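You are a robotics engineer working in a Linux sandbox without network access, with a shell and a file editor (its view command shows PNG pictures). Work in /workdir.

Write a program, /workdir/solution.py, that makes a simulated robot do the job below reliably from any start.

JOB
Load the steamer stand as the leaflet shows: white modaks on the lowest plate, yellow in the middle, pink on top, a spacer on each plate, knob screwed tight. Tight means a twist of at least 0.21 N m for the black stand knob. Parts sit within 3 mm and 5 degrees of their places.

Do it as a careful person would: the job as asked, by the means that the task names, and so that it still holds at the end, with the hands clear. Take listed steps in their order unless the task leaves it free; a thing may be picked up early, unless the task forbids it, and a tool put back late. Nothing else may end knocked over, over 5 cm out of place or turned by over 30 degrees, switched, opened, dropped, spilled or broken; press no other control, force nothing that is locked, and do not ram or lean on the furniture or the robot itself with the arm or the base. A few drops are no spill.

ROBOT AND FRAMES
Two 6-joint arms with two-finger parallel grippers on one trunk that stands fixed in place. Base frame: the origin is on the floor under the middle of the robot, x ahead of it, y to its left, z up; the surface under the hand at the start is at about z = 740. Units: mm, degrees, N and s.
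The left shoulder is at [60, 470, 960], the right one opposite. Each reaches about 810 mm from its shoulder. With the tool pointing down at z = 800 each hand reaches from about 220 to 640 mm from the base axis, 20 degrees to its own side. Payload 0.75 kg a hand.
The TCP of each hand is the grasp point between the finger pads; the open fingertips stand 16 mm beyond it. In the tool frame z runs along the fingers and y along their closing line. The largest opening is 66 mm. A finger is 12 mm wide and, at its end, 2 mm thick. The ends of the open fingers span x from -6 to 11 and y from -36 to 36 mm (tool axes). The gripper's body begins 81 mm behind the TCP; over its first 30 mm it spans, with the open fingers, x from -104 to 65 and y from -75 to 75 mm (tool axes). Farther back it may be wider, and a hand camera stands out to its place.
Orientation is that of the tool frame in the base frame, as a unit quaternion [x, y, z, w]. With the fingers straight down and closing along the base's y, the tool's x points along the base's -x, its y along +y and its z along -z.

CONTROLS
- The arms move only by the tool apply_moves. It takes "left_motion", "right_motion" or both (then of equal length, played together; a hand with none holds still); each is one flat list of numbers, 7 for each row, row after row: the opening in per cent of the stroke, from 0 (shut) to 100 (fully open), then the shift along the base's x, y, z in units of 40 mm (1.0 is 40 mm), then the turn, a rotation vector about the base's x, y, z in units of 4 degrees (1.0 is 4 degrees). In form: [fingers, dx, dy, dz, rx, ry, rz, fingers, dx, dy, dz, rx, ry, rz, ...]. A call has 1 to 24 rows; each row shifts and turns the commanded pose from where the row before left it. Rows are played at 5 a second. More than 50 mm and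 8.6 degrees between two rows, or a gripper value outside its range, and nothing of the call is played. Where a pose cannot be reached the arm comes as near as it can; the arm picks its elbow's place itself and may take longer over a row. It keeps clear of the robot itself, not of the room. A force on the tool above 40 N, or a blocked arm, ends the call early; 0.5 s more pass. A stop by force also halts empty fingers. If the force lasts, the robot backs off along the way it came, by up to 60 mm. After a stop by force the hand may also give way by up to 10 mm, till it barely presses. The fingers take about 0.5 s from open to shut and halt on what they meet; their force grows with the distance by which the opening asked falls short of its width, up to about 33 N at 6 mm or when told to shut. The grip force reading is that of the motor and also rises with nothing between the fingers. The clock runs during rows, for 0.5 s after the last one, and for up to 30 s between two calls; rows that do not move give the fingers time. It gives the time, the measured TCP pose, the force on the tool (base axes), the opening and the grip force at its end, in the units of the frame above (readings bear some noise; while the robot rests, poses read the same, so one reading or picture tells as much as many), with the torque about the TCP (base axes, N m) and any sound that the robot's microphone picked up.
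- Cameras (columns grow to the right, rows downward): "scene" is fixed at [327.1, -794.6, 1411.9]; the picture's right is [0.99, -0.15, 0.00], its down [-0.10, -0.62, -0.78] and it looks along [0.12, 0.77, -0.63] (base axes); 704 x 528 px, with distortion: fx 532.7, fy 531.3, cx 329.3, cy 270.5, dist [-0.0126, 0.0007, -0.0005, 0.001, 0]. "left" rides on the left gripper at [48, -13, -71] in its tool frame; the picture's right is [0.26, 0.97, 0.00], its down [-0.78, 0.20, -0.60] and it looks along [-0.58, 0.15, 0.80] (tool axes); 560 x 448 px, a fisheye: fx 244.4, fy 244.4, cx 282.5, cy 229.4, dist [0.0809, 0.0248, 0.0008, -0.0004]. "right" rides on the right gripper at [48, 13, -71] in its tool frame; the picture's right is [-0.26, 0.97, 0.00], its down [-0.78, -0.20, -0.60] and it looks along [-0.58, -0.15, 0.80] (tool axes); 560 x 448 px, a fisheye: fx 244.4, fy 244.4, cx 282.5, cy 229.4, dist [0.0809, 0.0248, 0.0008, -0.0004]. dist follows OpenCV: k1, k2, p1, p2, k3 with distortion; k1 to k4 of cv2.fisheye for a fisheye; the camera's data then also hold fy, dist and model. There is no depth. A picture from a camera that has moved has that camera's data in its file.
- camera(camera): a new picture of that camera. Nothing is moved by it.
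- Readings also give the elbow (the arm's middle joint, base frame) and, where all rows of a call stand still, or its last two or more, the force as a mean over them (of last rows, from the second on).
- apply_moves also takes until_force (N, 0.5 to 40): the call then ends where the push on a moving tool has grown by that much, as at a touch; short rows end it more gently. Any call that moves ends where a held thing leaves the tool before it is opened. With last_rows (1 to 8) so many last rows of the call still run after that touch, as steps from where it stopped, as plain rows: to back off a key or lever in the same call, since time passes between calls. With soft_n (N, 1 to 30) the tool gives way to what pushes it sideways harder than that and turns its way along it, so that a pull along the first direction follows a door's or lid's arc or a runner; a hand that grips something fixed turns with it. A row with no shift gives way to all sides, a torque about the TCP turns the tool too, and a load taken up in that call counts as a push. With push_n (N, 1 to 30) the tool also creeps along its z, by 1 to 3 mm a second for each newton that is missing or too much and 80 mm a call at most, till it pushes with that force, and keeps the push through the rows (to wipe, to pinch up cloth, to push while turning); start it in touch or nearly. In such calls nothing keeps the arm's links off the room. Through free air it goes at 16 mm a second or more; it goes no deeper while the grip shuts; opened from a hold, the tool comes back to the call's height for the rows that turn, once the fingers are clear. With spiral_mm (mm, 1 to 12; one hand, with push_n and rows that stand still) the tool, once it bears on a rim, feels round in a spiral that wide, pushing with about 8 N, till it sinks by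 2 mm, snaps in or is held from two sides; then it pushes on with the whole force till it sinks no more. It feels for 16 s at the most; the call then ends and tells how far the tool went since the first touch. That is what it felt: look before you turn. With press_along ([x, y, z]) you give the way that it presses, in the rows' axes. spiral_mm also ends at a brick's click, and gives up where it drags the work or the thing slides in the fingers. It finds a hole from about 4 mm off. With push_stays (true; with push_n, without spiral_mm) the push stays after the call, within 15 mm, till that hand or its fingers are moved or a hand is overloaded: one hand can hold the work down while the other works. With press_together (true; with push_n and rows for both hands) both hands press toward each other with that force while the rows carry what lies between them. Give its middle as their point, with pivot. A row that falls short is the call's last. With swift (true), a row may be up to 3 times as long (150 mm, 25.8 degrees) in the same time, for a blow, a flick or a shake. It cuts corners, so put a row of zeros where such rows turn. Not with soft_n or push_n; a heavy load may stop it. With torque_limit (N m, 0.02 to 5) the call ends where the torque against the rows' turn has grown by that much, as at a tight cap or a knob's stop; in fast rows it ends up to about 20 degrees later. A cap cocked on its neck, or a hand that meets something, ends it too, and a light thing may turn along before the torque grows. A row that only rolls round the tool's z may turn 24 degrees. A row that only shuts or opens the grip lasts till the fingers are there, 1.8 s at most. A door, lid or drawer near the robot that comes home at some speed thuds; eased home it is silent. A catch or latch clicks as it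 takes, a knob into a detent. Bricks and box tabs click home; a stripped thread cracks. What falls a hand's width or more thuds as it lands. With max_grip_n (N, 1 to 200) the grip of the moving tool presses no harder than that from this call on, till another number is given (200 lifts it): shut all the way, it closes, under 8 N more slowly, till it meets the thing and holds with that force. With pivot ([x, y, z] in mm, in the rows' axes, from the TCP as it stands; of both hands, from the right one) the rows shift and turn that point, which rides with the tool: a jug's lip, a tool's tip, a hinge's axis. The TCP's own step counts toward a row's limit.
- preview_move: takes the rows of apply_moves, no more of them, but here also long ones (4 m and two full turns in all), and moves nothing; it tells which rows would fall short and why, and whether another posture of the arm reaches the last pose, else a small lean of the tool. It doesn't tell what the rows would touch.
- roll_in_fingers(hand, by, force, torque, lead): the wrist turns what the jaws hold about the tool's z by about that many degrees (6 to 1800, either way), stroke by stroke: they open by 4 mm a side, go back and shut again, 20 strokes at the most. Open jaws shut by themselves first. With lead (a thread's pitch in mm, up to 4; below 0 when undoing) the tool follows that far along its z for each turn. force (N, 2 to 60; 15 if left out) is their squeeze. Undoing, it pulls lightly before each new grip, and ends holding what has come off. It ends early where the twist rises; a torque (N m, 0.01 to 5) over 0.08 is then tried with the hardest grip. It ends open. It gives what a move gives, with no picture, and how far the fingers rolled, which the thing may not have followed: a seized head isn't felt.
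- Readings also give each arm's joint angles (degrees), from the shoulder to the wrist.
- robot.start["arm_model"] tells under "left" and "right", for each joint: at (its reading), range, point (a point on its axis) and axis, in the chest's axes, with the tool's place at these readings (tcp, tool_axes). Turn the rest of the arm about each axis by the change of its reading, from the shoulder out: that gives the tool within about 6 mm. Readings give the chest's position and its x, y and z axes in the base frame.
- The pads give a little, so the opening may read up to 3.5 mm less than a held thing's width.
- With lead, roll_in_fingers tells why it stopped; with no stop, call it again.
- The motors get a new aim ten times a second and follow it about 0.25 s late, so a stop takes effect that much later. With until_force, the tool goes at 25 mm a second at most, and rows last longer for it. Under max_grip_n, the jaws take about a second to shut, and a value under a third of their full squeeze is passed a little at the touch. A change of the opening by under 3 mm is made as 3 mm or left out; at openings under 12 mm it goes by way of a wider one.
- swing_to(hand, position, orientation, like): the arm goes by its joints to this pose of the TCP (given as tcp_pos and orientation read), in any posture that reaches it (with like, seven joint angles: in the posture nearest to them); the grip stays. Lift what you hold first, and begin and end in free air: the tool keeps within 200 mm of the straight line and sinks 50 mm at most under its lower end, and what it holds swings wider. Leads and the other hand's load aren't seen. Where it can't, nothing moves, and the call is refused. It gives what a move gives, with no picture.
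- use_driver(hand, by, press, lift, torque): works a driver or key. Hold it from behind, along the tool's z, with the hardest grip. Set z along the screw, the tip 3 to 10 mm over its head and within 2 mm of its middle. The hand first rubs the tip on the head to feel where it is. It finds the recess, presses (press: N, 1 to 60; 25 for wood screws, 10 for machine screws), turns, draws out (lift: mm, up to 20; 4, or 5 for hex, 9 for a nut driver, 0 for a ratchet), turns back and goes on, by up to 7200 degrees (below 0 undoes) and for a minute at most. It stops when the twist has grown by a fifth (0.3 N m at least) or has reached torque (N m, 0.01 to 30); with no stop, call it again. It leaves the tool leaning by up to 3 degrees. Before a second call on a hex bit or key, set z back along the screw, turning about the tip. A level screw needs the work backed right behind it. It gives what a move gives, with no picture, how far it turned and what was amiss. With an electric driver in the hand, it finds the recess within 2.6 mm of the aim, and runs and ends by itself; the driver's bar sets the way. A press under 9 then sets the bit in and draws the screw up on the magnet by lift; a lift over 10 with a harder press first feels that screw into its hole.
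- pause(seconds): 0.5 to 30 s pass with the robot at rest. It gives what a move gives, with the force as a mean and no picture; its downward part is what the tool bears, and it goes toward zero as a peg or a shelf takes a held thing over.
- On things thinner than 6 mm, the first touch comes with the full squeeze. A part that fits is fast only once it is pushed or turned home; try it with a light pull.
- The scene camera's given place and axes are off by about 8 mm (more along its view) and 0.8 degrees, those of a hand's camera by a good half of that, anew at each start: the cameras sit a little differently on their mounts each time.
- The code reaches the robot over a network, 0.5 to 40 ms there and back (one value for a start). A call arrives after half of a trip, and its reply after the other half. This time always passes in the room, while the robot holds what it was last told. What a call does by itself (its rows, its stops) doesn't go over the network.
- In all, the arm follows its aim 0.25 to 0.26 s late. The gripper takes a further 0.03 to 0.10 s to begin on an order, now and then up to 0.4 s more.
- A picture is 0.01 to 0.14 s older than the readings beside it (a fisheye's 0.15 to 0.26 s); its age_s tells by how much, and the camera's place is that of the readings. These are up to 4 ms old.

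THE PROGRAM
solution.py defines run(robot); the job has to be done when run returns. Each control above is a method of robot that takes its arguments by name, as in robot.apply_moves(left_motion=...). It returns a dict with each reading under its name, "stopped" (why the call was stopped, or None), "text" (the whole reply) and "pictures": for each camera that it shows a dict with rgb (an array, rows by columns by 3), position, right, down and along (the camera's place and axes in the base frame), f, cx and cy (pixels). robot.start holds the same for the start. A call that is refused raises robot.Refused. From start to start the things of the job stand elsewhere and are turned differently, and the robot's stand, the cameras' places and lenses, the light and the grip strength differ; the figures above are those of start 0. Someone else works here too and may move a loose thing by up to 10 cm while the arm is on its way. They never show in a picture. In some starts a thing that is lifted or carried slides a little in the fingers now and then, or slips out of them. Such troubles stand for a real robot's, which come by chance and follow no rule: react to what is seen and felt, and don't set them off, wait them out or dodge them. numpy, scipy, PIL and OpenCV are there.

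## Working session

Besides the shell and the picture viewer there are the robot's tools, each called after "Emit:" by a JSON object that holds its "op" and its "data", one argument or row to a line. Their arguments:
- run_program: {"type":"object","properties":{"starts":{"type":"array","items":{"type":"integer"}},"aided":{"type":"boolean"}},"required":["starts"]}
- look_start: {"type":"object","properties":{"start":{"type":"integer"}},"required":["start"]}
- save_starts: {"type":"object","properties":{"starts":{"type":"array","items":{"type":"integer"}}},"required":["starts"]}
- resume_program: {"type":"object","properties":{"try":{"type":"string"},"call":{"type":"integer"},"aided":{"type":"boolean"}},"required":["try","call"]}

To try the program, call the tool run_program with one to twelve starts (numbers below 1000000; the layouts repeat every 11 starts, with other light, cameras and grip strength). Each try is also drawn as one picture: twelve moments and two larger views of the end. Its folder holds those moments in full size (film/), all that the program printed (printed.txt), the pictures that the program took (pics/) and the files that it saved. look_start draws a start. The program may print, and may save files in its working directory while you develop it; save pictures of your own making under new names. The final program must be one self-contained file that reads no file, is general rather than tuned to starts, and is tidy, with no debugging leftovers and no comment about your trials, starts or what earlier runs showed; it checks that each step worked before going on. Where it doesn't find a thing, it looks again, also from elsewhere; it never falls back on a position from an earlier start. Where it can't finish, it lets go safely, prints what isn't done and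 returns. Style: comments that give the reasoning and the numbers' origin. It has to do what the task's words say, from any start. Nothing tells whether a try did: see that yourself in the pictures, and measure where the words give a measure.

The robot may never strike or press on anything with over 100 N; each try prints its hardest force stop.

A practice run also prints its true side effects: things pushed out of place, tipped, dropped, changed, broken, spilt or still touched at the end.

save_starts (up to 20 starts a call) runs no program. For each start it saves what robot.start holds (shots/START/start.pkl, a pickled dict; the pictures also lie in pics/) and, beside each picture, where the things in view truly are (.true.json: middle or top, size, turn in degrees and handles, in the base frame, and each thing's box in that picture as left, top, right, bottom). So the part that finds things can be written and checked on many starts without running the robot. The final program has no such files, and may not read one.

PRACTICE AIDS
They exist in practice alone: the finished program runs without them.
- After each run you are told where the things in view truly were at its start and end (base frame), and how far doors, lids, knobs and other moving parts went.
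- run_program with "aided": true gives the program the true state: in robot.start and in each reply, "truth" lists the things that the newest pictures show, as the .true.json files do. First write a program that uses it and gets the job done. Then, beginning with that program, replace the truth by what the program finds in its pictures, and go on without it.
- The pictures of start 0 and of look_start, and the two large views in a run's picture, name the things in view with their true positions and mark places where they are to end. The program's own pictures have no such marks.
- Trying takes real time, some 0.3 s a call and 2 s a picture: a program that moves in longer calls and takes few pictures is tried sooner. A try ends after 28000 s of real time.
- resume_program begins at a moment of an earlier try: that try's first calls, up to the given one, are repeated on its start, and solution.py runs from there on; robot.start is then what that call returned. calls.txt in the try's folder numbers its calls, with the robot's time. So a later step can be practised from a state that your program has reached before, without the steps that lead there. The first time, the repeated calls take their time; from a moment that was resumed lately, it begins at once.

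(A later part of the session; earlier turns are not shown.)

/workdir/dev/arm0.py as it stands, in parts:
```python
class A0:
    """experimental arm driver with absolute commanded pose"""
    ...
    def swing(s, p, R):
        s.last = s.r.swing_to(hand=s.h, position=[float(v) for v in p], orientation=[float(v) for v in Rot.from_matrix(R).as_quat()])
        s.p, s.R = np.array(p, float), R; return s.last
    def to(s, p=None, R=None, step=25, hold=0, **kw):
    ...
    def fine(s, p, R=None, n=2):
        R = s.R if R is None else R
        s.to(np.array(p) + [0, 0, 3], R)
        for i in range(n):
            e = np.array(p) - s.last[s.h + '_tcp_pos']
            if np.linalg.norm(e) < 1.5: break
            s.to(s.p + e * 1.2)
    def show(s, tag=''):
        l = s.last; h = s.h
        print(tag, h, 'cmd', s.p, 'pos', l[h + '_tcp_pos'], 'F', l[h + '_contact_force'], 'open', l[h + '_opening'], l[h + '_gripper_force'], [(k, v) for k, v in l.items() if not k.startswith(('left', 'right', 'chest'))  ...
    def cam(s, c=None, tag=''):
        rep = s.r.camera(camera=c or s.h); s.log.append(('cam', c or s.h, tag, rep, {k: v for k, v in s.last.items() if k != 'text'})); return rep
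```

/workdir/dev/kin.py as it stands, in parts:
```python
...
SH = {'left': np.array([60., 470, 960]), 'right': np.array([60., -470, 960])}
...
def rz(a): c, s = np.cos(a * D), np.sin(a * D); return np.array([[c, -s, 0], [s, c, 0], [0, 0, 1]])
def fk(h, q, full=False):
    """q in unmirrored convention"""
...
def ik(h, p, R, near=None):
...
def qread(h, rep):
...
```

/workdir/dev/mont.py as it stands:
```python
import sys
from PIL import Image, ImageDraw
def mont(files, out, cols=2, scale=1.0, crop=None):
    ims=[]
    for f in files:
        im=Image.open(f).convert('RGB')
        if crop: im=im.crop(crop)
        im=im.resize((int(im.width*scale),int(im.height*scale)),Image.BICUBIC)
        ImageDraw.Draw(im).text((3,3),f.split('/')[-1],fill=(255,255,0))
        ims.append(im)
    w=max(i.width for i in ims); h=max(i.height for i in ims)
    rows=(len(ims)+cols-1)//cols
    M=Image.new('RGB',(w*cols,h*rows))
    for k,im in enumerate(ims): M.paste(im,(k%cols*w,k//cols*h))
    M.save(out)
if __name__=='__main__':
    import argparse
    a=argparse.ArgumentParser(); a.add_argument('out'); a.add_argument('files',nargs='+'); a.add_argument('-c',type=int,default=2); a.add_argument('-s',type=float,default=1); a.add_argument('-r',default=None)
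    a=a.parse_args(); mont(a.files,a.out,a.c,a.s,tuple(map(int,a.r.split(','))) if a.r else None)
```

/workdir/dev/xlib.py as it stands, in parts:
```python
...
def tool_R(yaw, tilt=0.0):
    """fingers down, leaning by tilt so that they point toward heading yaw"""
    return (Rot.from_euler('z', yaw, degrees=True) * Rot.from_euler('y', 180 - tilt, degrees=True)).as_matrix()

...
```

```bash
cd /workdir; P=runs/006_start0/pics; ls $P/*.png | tr '\n' ' '; cat runs/006_start0/calls.txt | tail -18; python3 - <<'EOF'
import pickle
log=pickle.load(open('/workdir/runs/006_start0/log.pkl','rb'))
for e in log[-16:]:
    if e[0]=='move': print(e[2], e[4]['right_tcp_pos'], e[4]['right_joint angles'], e[4]['right_contact_force'], e[4]['right_moment'])
EOF
```

```text
runs/006_start0/pics/000_left.png runs/006_start0/pics/000_right.png runs/006_start0/pics/000_scene.png runs/006_start0/pics/003_scene.png runs/006_start0/pics/005_scene.png runs/006_start0/pics/007_scene.png runs/006_start0/pics/010_scene.png runs/006_start0/pics/015_right.png runs/006_start0/pics/016_left.png runs/006_start0/pics/019_right.png runs/006_start0/pics/020_left.png runs/006_start0/pics/024_right.png runs/006_start0/pics/025_left.png runs/006_start0/pics/029_right.png runs/006_start0/pics/030_left.png runs/006_start0/pics/033_right.png runs/006_start0/pics/035_right.png runs/006_start0/pics/038_right.png runs/006_start0/pics/040_right.png runs/006_start0/pics/045_right.png runs/006_start0/pics/047_right.png runs/006_start0/pics/054_right.png runs/006_start0/pics/056_right.png runs/006_start0/pics/062_scene.png runs/006_start0/pics/064_scene.png runs/006_start0/pics/069_scene.png runs/006_start0/pics/070_right.png 45 49.0 s apply_moves
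46 49.9 s apply_moves
47 50.6 s apply_moves
48 50.6 s camera
49 52.8 s apply_moves
50 52.8 s camera
51 54.1 s apply_moves
52 55.4 s apply_moves
53 56.7 s apply_moves
54 58.0 s apply_moves
55 58.0 s camera
56 59.1 s apply_moves
57 59.1 s camera
58 62.0 s apply_moves
59 63.9 s apply_moves
60 65.2 s apply_moves
61 65.2 s camera
62 65.2 s camera
[555.44 -47.04 877.52] [549.6, -58.8, 902.4] [40.2, 53.9, 0.0, 35.5, -0.5, 72.6, 0.1] [-11.4, -8.3, -2.6] [0.03, -0.1, -0.08]
[555.44 -47.04 877.52] [555.4, -65.5, 904.6] [39.4, 54.0, 0.0, 34.9, -0.6, 73.0, 0.0] [-11.3, -9.6, 0.7] [0.02, -0.29, -0.08]
[555.44 -47.04 889.52] [552.5, -66.5, 904.6] [39.4, 55.0, 0.0, 32.5, -0.3, 75.9, -0.3] [-17.4, -14.5, -7.0] [0.13, -0.27, -0.06]
[555.44 -47.04 901.52] [549.5, -68.3, 906.3] [39.4, 55.9, 0.0, 30.3, -0.2, 78.7, -0.3] [-20.7, -17.8, -12.1] [0.05, -0.14, -0.03]
[555.44 -47.04 913.52] [552.6, -65.5, 920.8] [39.4, 58.3, 0.0, 23.0, -0.2, 83.0, -0.3] [3.3, 2.2, -9.3] [0.03, -0.13, -0.04]
[555.44 -47.04 925.52] [551.1, -67.1, 930.5] [39.4, 61.1, 0.0, 15.4, -0.2, 88.4, -0.3] [-7.3, -6.3, -12.3] [0.01, -0.1, -0.08]
[350.   -40.   925.52] [544.2, -67.4, 901.5] [39.9, 58.2, 0.0, 26.2, -0.4, 82.6, -0.4] [-18.4, -14.0, -0.7] [-0.09, -0.04, -0.07]
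[350.   -40.   877.52] [553.8, -59.1, 905.1] [39.8, 54.4, 0.0, 34.0, -0.1, 72.9, -0.5] [-1.0, -1.2, 28.2] [-0.19, 0.3, -0.03]
[350.   -40.   877.52] [549.8, -64.4, 864.1] [39.8, 56.7, 0.0, 36.9, -0.5, 71.1, -0.5] [9.1, 6.9, 8.1] [0.07, -0.03, 0.12]
[320.   -80.   937.52] [518.2, -104.2, 908.9] [38.7, 41.2, 0.0, 57.1, -0.3, 68.1, -1.0] [12.1, 9.8, 0.3] [-0.08, 0.04, -0.1]
```

View /workdir/runs/006_start0/film.png

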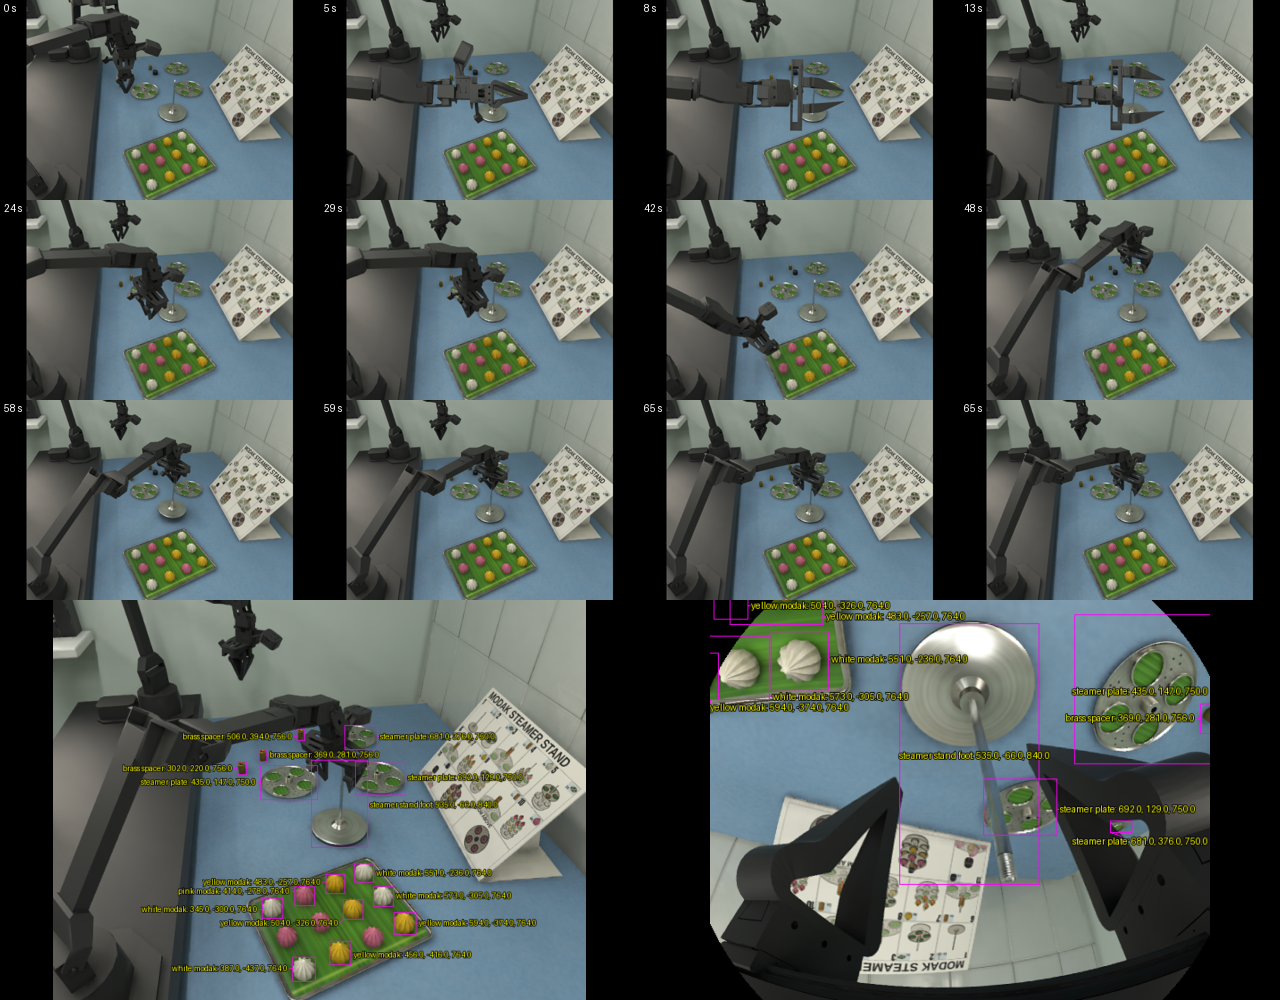

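```bash
cd /workdir; python3 - <<'EOF'
import pickle,sys
sys.path.insert(0,'dev')
from kin import *
np.set_printoptions(precision=1, suppress=True, linewidth=200)
log=pickle.load(open('/workdir/runs/006_start0/log.pkl','rb'))
for e in log:
    if e[0]=='move' and e[1]=='right':
        r=e[4]; R=Rot.from_quat(r['right_orientation']).as_matrix()
        print(e[2], np.array(r['right_tcp_pos'])-e[2], Rot.from_matrix(R@e[3].T).as_rotvec(degrees=True), r['right_joint angles'], [(k, v) for k, v in r.items() if not k.startswith(('left', 'right', 'chest')) and k not in ('text', 'truth', 'pictures', 'clock', 'stopped')])
EOF
P=runs/006_start0/pics; python3 dev/mont.py v/a.png $P/003_scene.png $P/005_scene.png $P/007_scene.png $P/010_scene.png -s 2 -r 130,80,530,380;  python3 dev/mont.py v/b.png $P/033_right.png $P/035_right.png $P/038_right.png $P/040_right.png $P/045_right.png $P/047_right.png -s 1.1 -c 3
```

```text
[ 489.5 -463.  1163.8] [ 2.2  1.6 -9.7] [0.1 1.3 0.2] [9.3, -19.5, 0.0, 129.7, 45.1, -25.7, 9.0] []
[ 489.5 -463.  1163.8] [ 2.1  1.6 -9.8] [0.3 1.3 0.2] [9.3, -19.5, 0.0, 129.8, 45.1, -25.7, 9.2] []
[ 400. -330. 1000.] [-3.3 -2.7 -6.6] [-0.3  1.1  0. ] [22.1, 2.9, 0.0, 99.4, 0.1, 78.9, 1.9] []
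[ 400. -330. 1000.] [-3.3 -2.6 -6.3] [-0.4  1.1  0. ] [22.1, 2.9, 0.0, 99.3, 0.1, 79.0, 2.0] []
[ 400. -330. 1000.] [-2.8 -2.3 -6.3] [-0.4  1.   0. ] [22.2, 2.9, 0.0, 99.2, 0.1, 79.0, 2.0] []
[ 400. -330. 1000.] [-2.6 -2.3 -6.3] [-0.4  1.   0. ] [22.2, 3.0, 0.0, 99.1, 0.1, 79.0, 2.0] []
[ 480. -150. 1000.] [ -2.1  -5.9 -13.1] [-1.1  1.4 -0.4] [36.5, 21.1, 0.0, 76.9, 1.2, 63.9, -3.3] []
[535. -78. 965.] [ -2.7  -4.4 -14.7] [-1.4  1.5 -0. ] [39.3, 32.0, 0.0, 70.4, 0.5, 44.6, -1.0] []
[520. -90. 950.] [  0.3  -1.8 -21.8] [-1.9  1.9 -0.6] [39.4, 25.0, 0.0, 99.6, 0.3, -1.9, -0.7] []
[ 490. -120.  830.] [-2.1 -0.4 -5.3] [-0.5  0.   0. ] [39.1, 31.3, 0.0, 105.4, -23.7, -1.4, 22.6] []
[515. -95. 795.] [ -4.6  -6.  -11.7] [-1.1  1.1 -0.3] [39.2, 40.8, 0.0, 96.5, -16.9, -0.7, 16.5] []
[ 470. -140.  900.] [ -5.   -1.7 -20.8] [-1.6  1.6  0.3] [38.8, 23.1, 0.0, 98.3, 1.3, 30.8, -2.6] []
[ 330. -330.  900.] [-1.4 -0.7 -2.8] [-0.6  0.7 -0.1] [26.8, -11.8, 0.0, 138.6, 1.5, 34.1, -4.2] []
[ 335. -305.  815.] [ -3.7 -14.4  42.3] [-7.9 13.1 -0.2] [28.8, -7.2, 0.0, 151.5, 15.6, 1.1, -16.8] []
[ 345. -300.  810.] [ -6.4 -18.3  38. ] [-8.  13.4 -0.4] [28.7, 4.8, 0.0, 128.8, -0.4, 42.1, -0.7] []
[ 450. -150.  980.] [ -1.6 -17.9  31.1] [-10.8  12.7  -0.7] [37.8, 14.2, 0.0, 82.6, 0.2, 64.8, -1.7] []
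[551. -63. 960.] [ -0.6 -17.8  25.6] [-11.2  13.   -0.2] [38.4, 54.2, 0.0, 18.6, 0.2, 89.3, -1.5] []
[551. -63. 908.] [ -0.9 -17.5  30.9] [-10.6  12.2  -0.3] [38.4, 47.7, 0.0, 40.5, 0.2, 73.1, -1.5] []
[552.1 -42.  867.3] [ -3.9 -16.8  29.2] [-11.2  12.6   0. ] [40.2, 53.4, 0.0, 37.5, -0.5, 71.0, 0.0] []
[555.4 -47.  877.5] [ -5.8 -11.8  24.9] [-11.2  12.7  -0. ] [40.2, 53.9, 0.0, 35.5, -0.5, 72.6, 0.1] []
[555.4 -47.  877.5] [ -0.  -18.5  27.1] [-11.3  12.6  -0.6] [39.4, 54.0, 0.0, 34.9, -0.6, 73.0, 0.0] []
[555.4 -47.  889.5] [ -2.9 -19.5  15.1] [-12.1  13.9  -0.4] [39.4, 55.0, 0.0, 32.5, -0.3, 75.9, -0.3] []
[555.4 -47.  901.5] [ -5.9 -21.3   4.8] [-12.9  15.1  -0.3] [39.4, 55.9, 0.0, 30.3, -0.2, 78.7, -0.3] []
[555.4 -47.  913.5] [ -2.8 -18.5   7.3] [-12.5  14.6  -0.4] [39.4, 58.3, 0.0, 23.0, -0.2, 83.0, -0.3] []
[555.4 -47.  925.5] [ -4.3 -20.1   5. ] [-12.8  15.1  -0.4] [39.4, 61.1, 0.0, 15.4, -0.2, 88.4, -0.3] []
[350.  -40.  925.5] [194.2 -27.4 -24. ] [-16.6  14.5 -14.7] [39.9, 58.2, 0.0, 26.2, -0.4, 82.6, -0.4] [('stops so far', '1, the hardest at 40 N'), ('stopped in row 3 (right hand)', 'the force on the tool passed its limit at 40 N (the readings are from after the stop); the commanded pose is now the measured one')]
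[350.  -40.  877.5] [203.8 -19.1  27.6] [-12.2  10.9 -14.6] [39.8, 54.4, 0.0, 34.0, -0.1, 72.9, -0.5] [('stops so far', '1, the hardest at 40 N')]
[350.  -40.  877.5] [199.8 -24.4 -13.4] [-14.9  12.8 -14.8] [39.8, 56.7, 0.0, 36.9, -0.5, 71.1, -0.5] [('stops so far', '1, the hardest at 40 N')]
[320.  -80.  937.5] [198.2 -24.2 -28.6] [-16.1  14.1 -15.3] [38.7, 41.2, 0.0, 57.1, -0.3, 68.1, -1.0] [('stops so far', '1, the hardest at 40 N')]
```

View /workdir/v/a.png

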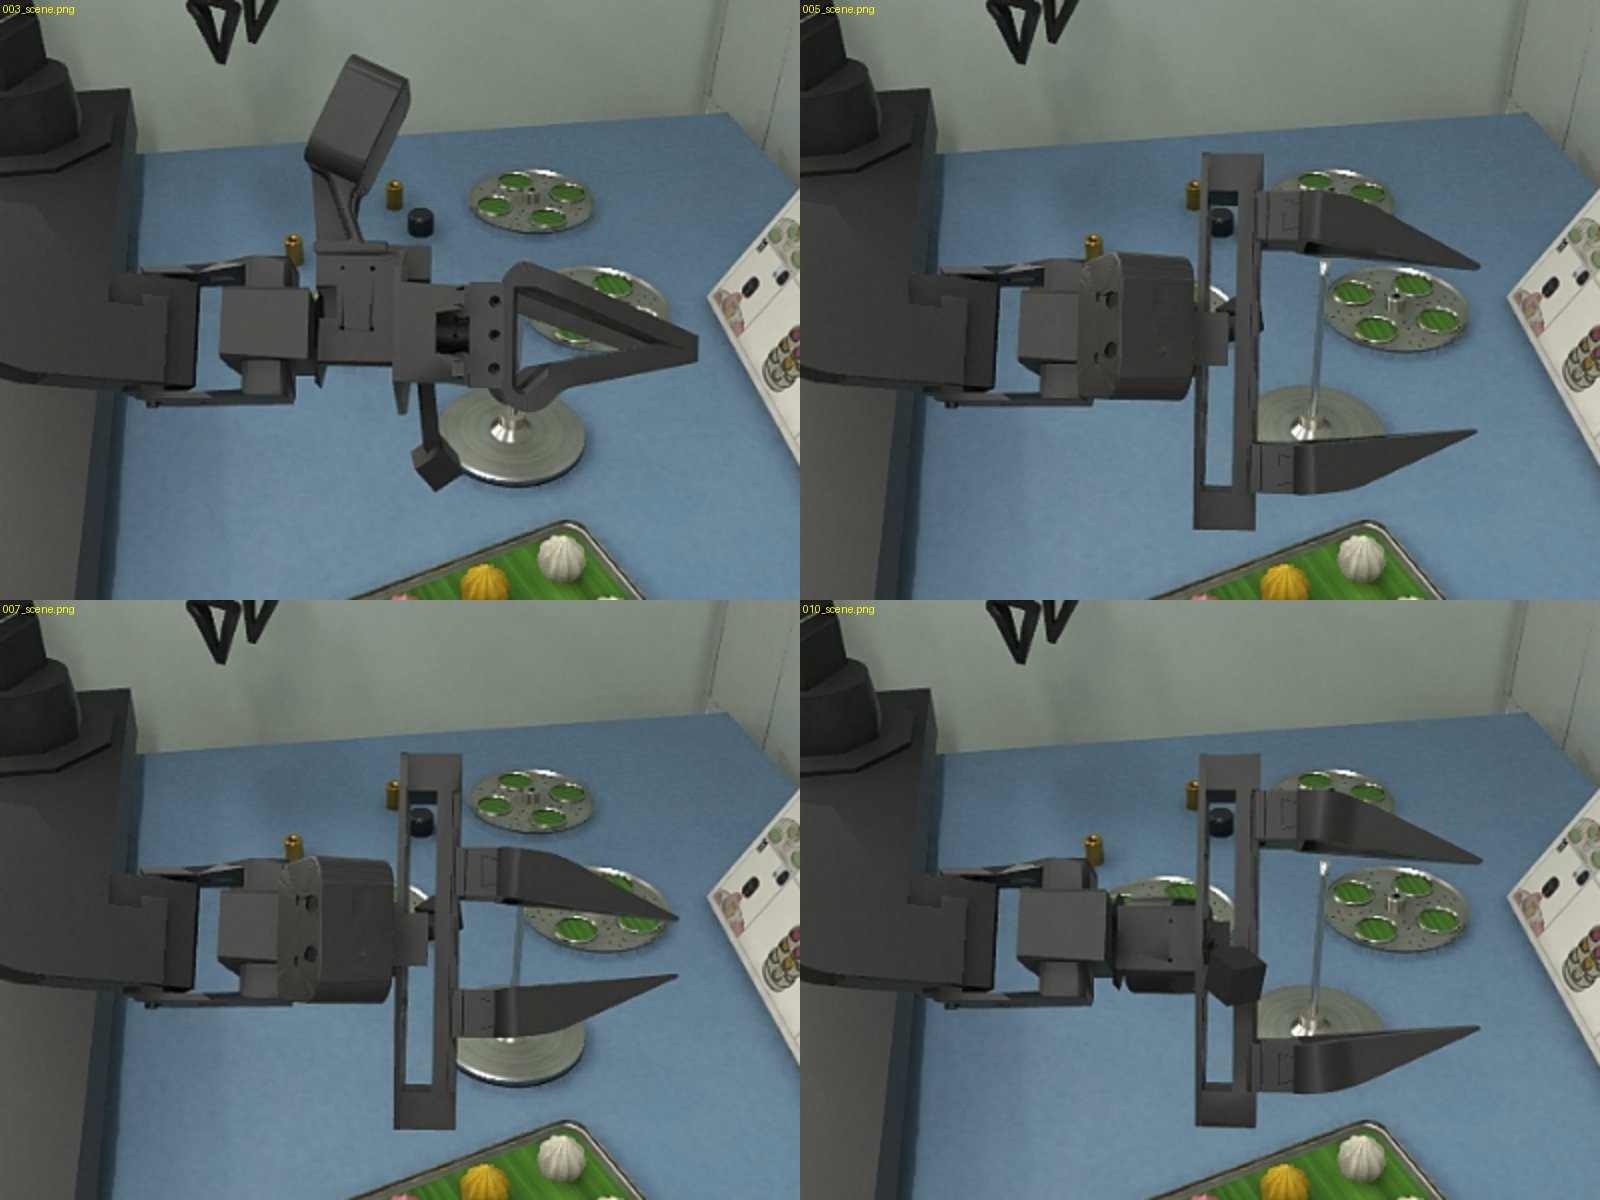

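View /workdir/v/b.png

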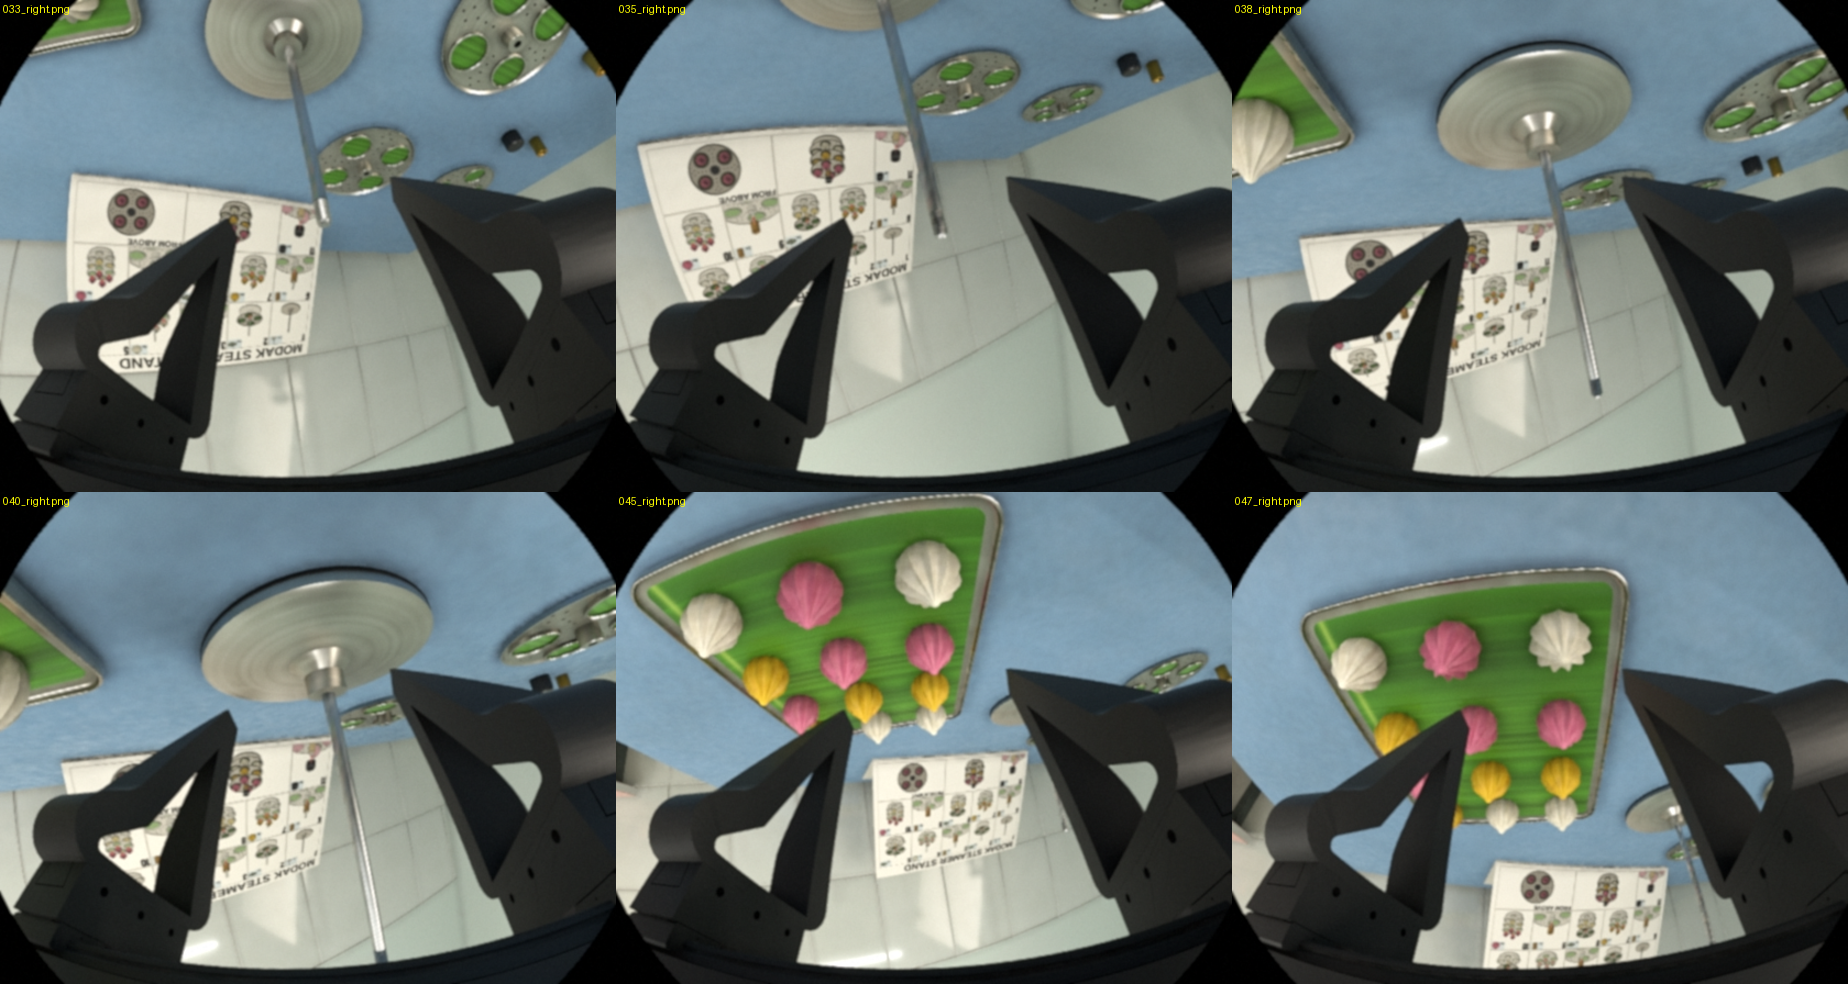

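```bash
cd /workdir; cat > dev/cam.py <<'EOF'
import numpy as np, cv2, json
from scipy.spatial.transform import Rotation as Rot
class Cam:
    def __init__(s, pic):
        s.rgb = pic['rgb']; s.f = np.array([pic['f'], pic.get('fy', pic['f'])]); s.c = np.array([pic['cx'], pic['cy']])
        s.k = np.array(pic['dist']); s.fish = pic['model'] == 'fisheye'
        s.R = Rot.from_matrix(np.column_stack([pic['right'], pic['down'], pic['along']])).as_matrix(); s.p = np.array(pic['position'], float)
    def pix(s, X):
        X = np.asarray(X, float)
        if s.fish:
            r = np.hypot(X[..., 0], X[..., 1]) + 1e-9; t = np.arctan2(r, X[..., 2]); t2 = t * t
            d = t * (1 + t2 * (s.k[0] + t2 * (s.k[1] + t2 * (s.k[2] + t2 * s.k[3]))))
            return X[..., :2] * (d / r)[..., None] * s.f + s.c
        x = X[..., 0] / X[..., 2]; y = X[..., 1] / X[..., 2]; r2 = x * x + y * y; k = s.k
        g = 1 + r2 * (k[0] + r2 * (k[1] + r2 * k[4]))
        return np.stack([x * g + 2 * k[2] * x * y + k[3] * (r2 + 2 * x * x), y * g + k[2] * (r2 + 2 * y * y) + 2 * k[3] * x * y], -1) * s.f + s.c
    def proj(s, X): return s.pix((np.asarray(X, float) - s.p) @ s.R)
    def ray0(s, uv):
        m = (np.asarray(uv, float) - s.c) / s.f
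        if s.fish:
            d = np.linalg.norm(m, axis=-1) + 1e-12; t = d.copy()
            for _ in range(8):
                t2 = t * t; k = s.k
                t = t - (t * (1 + t2 * (k[0] + t2 * (k[1] + t2 * (k[2] + t2 * k[3])))) - d) / (1 + t2 * (3 * k[0] + t2 * (5 * k[1] + t2 * (7 * k[2] + 9 * t2 * k[3]))))
            return np.concatenate([m * (np.sin(t) / d)[..., None], np.cos(t)[..., None]], -1)
        x = m.copy()
        for _ in range(6): x = x + m - (s.pix(np.concatenate([x, np.ones_like(x[..., :1])], -1)) - s.c) / s.f
        v = np.concatenate([x, np.ones_like(x[..., :1])], -1); return v / np.linalg.norm(v, axis=-1, keepdims=True)
    def ray(s, uv): return s.ray0(uv) @ s.R.T
    def onz(s, uv, z):
        d = s.ray(uv); return s.p + d * ((z - s.p[2]) / d[..., 2])[..., None]
def load(png):
    d = json.load(open(png[:-4] + '.json')); d['rgb'] = cv2.imread(png)[..., ::-1].copy(); return Cam(d)
def circle(r, z, c=(0, 0), n=72):
    a = np.arange(n) * 2 * np.pi / n; return np.column_stack([c[0] + r * np.cos(a), c[1] + r * np.sin(a), np.full(n, z)])
def zoom(rgb, box, k):
    x0, y0, x1, y1 = box
    return cv2.resize(np.ascontiguousarray(rgb[y0:y1, x0:x1]), None, fx=k, fy=k, interpolation=cv2.INTER_CUBIC)
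def dots(im, uv, box, k, col=(255, 0, 0), r=1):
    for u, v in np.reshape(uv, (-1, 2)):
        if np.isfinite(u) and abs(u) < 5000 and abs(v) < 5000: cv2.circle(im, (int(round(((u - box[0] + .5) * k - .5) * 16)), int(round(((v - box[1] + .5) * k - .5) * 16))), int(r * 16), col, -1, cv2.LINE_AA, 4)
def save(f, im): cv2.imwrite(f, im[..., ::-1])
EOF
P=runs/003_start0/pics; python3 dev/mont.py v/a.png $P/017_left.png -c 1 -s 4 -r 120,0,430,290;  python3 dev/mont.py v/b.png $P/020_left.png -c 1 -s 5 -r 120,70,390,260
```

```text
(no output)
```

View /workdir/v/a.png

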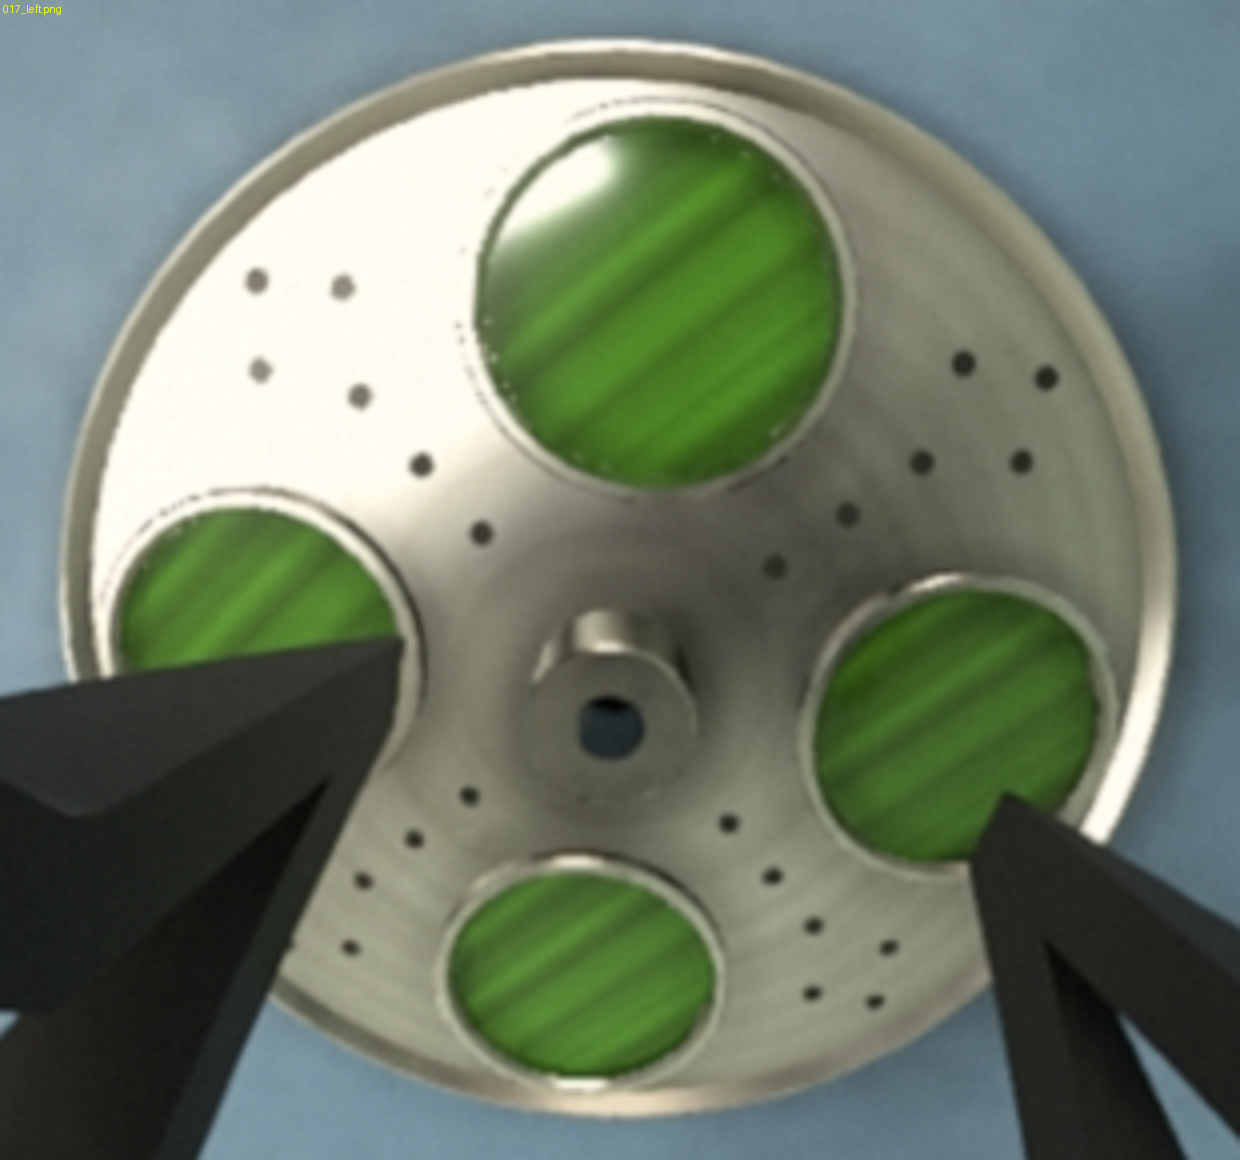

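View /workdir/v/b.png

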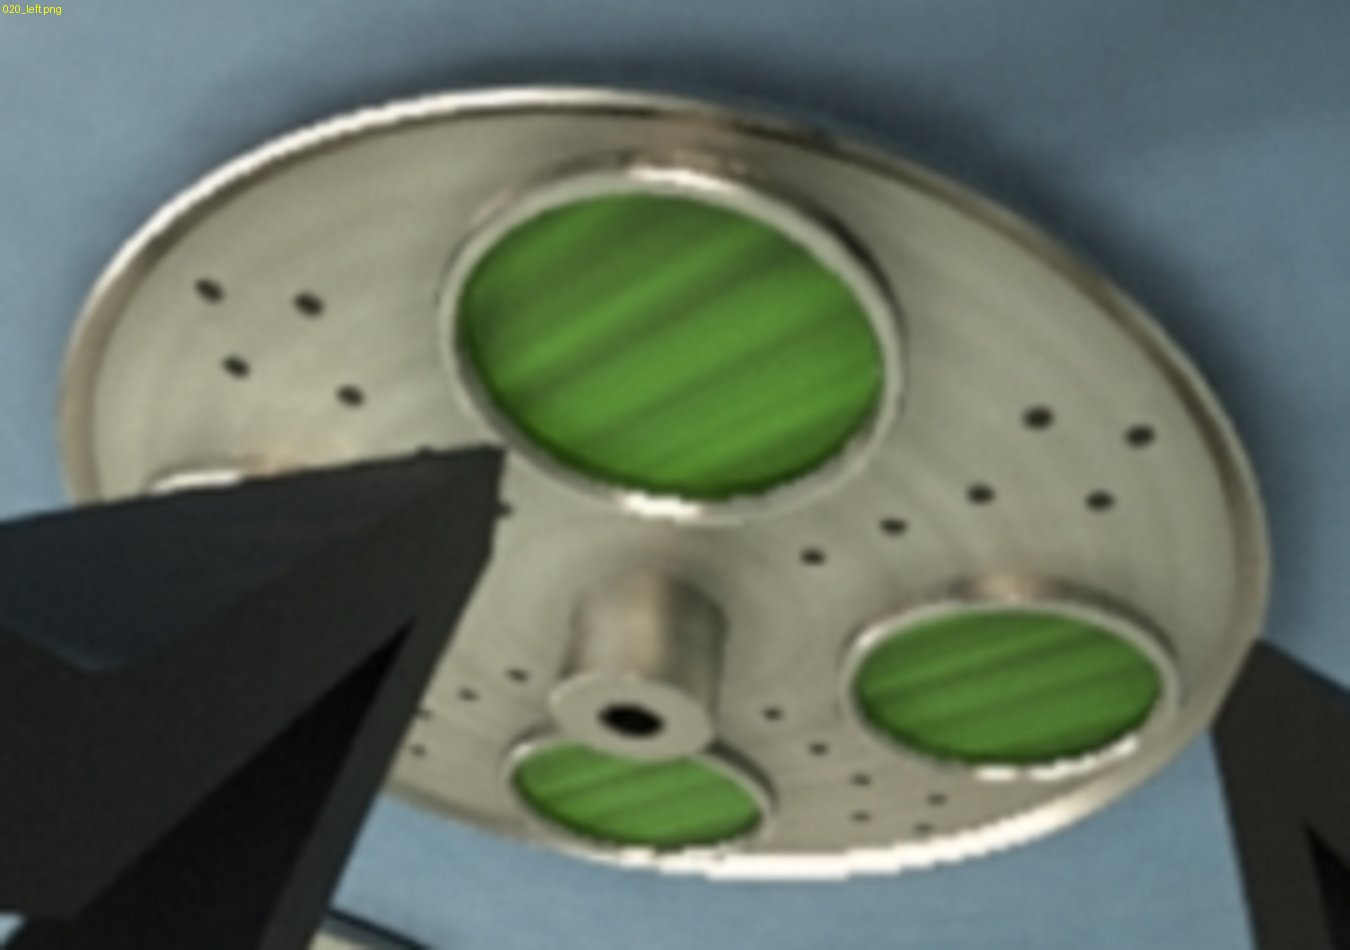

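```bash
cd /workdir; cat > dev/geo1.py <<'EOF'
import sys; sys.path.insert(0,'dev')
from cam import *
from scipy.optimize import least_squares
np.set_printoptions(precision=2, suppress=True, linewidth=200)
P='runs/003_start0/pics/'
def refine(c,uv):
    g=cv2.GaussianBlur(c.rgb.astype(np.float32).mean(2),(0,0),1.0); d=cv2.GaussianBlur(g,(0,0),2.5)-g
    x,y=np.round(uv).astype(int); w=d[y-2:y+3,x-2:x+3]; j,i=np.unravel_index(w.argmax(),w.shape); x+=i-2;y+=j-2
    return np.array([x+.5*(d[y,x-1]-d[y,x+1])/(d[y,x-1]-2*d[y,x]+d[y,x+1]), y+.5*(d[y-1,x]-d[y+1,x])/(d[y-1,x]-2*d[y,x]+d[y+1,x])])
# arms: k=0 upper-left,1 upper-right,2 lower-right,3 lower-left ; idx 0..3 diag, 4,5 side (4: clockwise-before, 5: after)
A={'017_left.png':((120,0,4),{(0,0):(482,533),(0,1):(421,464),(0,2):(359,395),(0,3):(256,280),(0,4):(260,370),(0,5):(343,287),(1,0):(775,567),(1,1):(848,515),(1,2):(921,463),(1,3):(1046,378),(1,4):(963,364),(1,5):(1021,462),(2,0):(729,824),(2,1):(772,876),(2,2):(814,926),(2,3):(875,1001),(2,4):(889,947),(2,5):(812,993),(3,0):(469,796),(3,1):(414,839),(3,2):(363,880),(3,4):(350,947)}),
'020_left.png':((120,70,5),{(0,2):(350,396),(0,3):(209,290),(0,4):(236,367),(0,5):(308,304),(1,0):(813,556),(1,1):(893,526),(1,2):(980,494),(1,3):(1140,435),(1,4):(1038,417),(1,5):(1099,500),(2,0):(773,713),(2,1):(819,748),(2,2):(860,780),(2,3):(924,829),(2,4):(936,798),(2,5):(861,817),(3,0):(517,675),(3,1):(467,694),(3,4):(418,750)})}
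cams=[];obs=[]
for f,((x0,y0,k),d) in A.items():
    c=load(P+f); cams.append(c); obs.append({key:refine(c,np.array([x0+u/k-.5,y0+v/k-.5])) for key,(u,v) in d.items()})
def pt(g,k,i):
    r=[g[0],g[1],g[2],g[3],g[4],g[4]][i]; a=np.radians(45+90*k*1+[0,0,0,0,-g[5],g[5]][i]); return np.array([r*np.cos(a),-r*np.sin(a),0])
def res(x):
    g=np.r_[x[:3],70,x[3:5]]; out=[]
    for n,(c,o) in enumerate(zip(cams,obs)):
        v=x[5+6*n:11+6*n]; R=Rot.from_rotvec(v[:3]).as_matrix()
        for (k,i),uv in o.items(): out+=list(c.proj(R@pt(g,k,i)+v[3:])-uv)
    return np.array(out)
best=None
for yaw in range(0,360,45):
    r=least_squares(res,np.r_[30,41,52,61,8,[0,0,np.radians(yaw),435,147,742]*2])
    if best is None or r.cost<best.cost: best=r
print(best.x,np.sqrt(np.mean(best.fun**2)))
for n,(c,f) in enumerate(zip(cams,A)):
    v=best.x[5+6*n:11+6*n]; R=Rot.from_rotvec(v[:3]).as_matrix(); print('normal',R[:,2],np.degrees(np.arccos(R[2,2])),'yaw',np.degrees(np.arctan2(R[1,0],R[0,0])))
    # rectified picture at plate level
    xs=np.arange(-90,90,.15); G=np.stack(list(np.meshgrid(xs,-xs))+[np.zeros((len(xs),len(xs)))],-1)
    uv=c.proj(G@R.T+v[3:]).astype(np.float32); im=cv2.remap(c.rgb,uv[...,0],uv[...,1],cv2.INTER_CUBIC)
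    for t in range(-80,81,10):
        q=int((t+90)/.15); cv2.line(im,(q,594),(q,606),(255,0,0)); cv2.line(im,(594,q),(606,q),(255,0,0))
    print('camera in plate frame',(c.p-v[3:])@R)
    save(f'v/rect{n}.png',im)
EOF
python3 dev/geo1.py
```

```text
[ 27.28  38.92  50.59  62.25   6.9   -0.07   0.12   4.15 435.54 140.48 736.72  -0.01   0.19   4.1  425.28 134.79 754.73] 0.133109049548876
normal [-0.05  0.03  1.  ] 3.3705576373040795 yaw -122.32982327482006
camera in plate frame [  0.52 -45.91 128.79]
normal [-0.04  0.07  1.  ] 4.796753956546689 yaw -125.11207542251053
camera in plate frame [  -9.05 -137.22   93.47]
```

View /workdir/v/rect0.png

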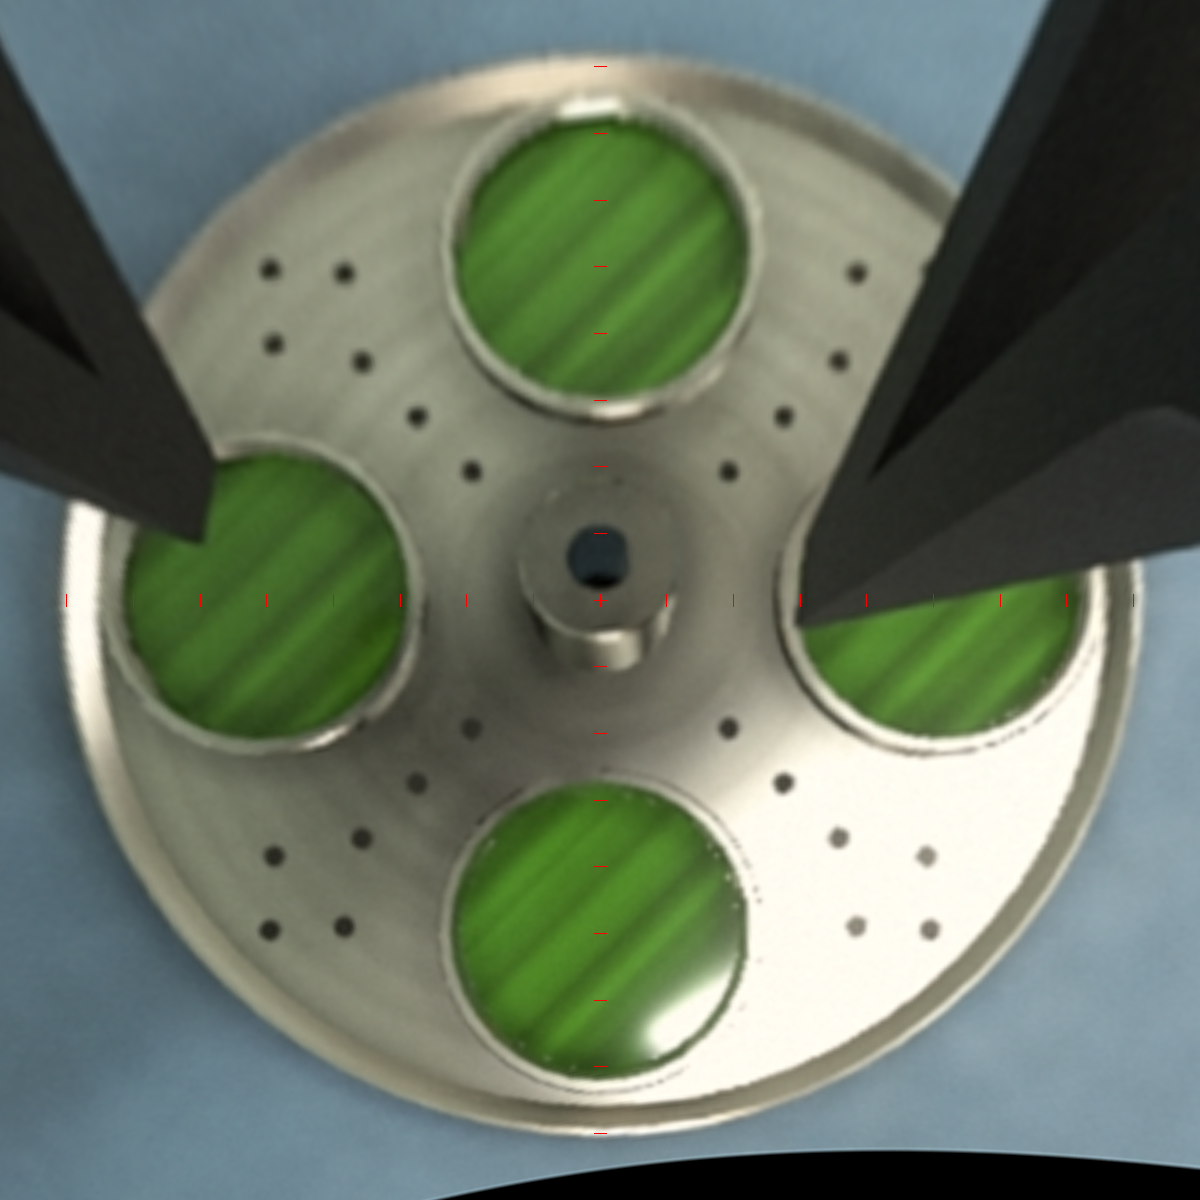

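```bash
cd /workdir/dev && cat > e5.py <<'EOF'
def run(robot):
    log = []; A = {h: A0(robot, h, log) for h in ('left', 'right')}
    rng = np.random.default_rng(3)
    tr = robot.start['truth']; tr = tr if isinstance(tr, list) else sum(tr.values(), [])
    plates = [np.array(t['centre']) for t in tr if 'plate' in t['name']]
    print(plates)
    park = {'left': ((330, 400, 1020), tool_R(-15)), 'right': ((330, -400, 1020), tool_R(15))}
    for h in A: A[h].swing(*park[h])
    for h in A:
        a = A[h]; sg = 1 if h == 'left' else -1
        CAM = np.array([48, -13 * sg, -71.]); AL = np.array([-.58, .15 * sg, .8])
        poses = []
        while len(poses) < (30 if h == 'left' else 24):
            c = plates[rng.integers(len(plates))] if h == 'left' else min(plates, key=lambda p: p[1])
            base = np.degrees(np.arctan2(c[1] - SH[h][1], c[0] - 60))
            R = tool_R(base + rng.uniform(-35, 35), rng.uniform(-5, 45)) @ rz(rng.choice([0, 0, rng.uniform(-170, 170)]))
            look = R @ (AL + np.array([rng.uniform(.05, .45), 0, 0.1])); look /= np.linalg.norm(look)
            p = c - look * rng.uniform(150, 300) - R @ CAM
            q = ik(h, p, R)
            if q is None or q[2] < 35 or q[2] > 125 or abs(q[4]) < 12 or q[4] > 120 or q[1] > 62 or abs(q[5]) > 165 or look[2] > -.6: continue
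            if p[2] < 830 or p[0] < 300: continue
            st = np.array([t['centre'] for t in tr if 'foot' in t['name']][0])
            if np.linalg.norm(p[:2] - st[:2]) < 200 and p[2] < 970: continue
            poses.append((p, R, q))
        q = qread(h, a.last)
        while poses:
            k = int(np.argmin([np.abs(x[2] - q).sum() for x in poses])); p, R, q = poses.pop(k)
            a.to([a.p[0], a.p[1], max(a.p[2], 985)]) if a.p[2] < 900 and np.linalg.norm(a.p - p) > 150 else None
            try: a.swing(p, R)
            except robot.Refused as e: print('refused', e); continue
            a.to(hold=1); a.cam(tag='pose')
            if len(poses) % 8 == 0:
                for sgn in (np.array([1, 1, 1, 1, 1, 1]), np.array([-1, -1, -1, -1, -1, -1]), np.array([1, -1, 1, -1, 1, -1]), np.array([-1, 1, -1, 1, -1, 1])):
                    a.to(*fk(h, q + sgn * np.array([1.5, 2, 2, 5, 5, 5])), hold=1); a.to(p, R, step=8, hold=1); a.cam(tag='back')
        a.to([a.p[0], a.p[1], 990]); a.swing(*park[h])
    a = A['right']; st = np.array([t['centre'] for t in tr if 'foot' in t['name']][0]); yaw = np.degrees(np.arctan2(st[1] + 470, st[0] - 60))
    a.swing((st[0] - 60, st[1] - 40, 990), tool_R(yaw, 42)); a.to((st[0] - 40, st[1] - 25, 940)); a.fine((st[0], st[1], 905)); a.cam(tag='rod')
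    a.g = 0; a.to(hold=5); a.show('shut'); a.to(a.p + [0, 0, 60], step=10, hold=2); a.show('up'); a.cam(tag='up')
    d = np.array([-90, -0., 0]); 
    a.to(a.p + d, step=12, hold=2); a.show('over'); a.cam(tag='over'); a.to(a.p - [0, 0, 58], step=6, hold=2); a.show('down')
    a.g = 100; a.to(hold=4); a.to(a.p + [-40, -30, 60]); a.cam('scene')
    print(a.to((250, -400, 800), tool_R(20, 50))['text'] if 0 else robot.preview_move(right_motion=[100, -5, -6, -3, 0, 0, 0])['text'])
    pickle.dump(log, open('log.pkl', 'wb'))
EOF
cat kin.py xlib.py arm0.py e5.py > ../solution.py
```

```text
(no output)
```

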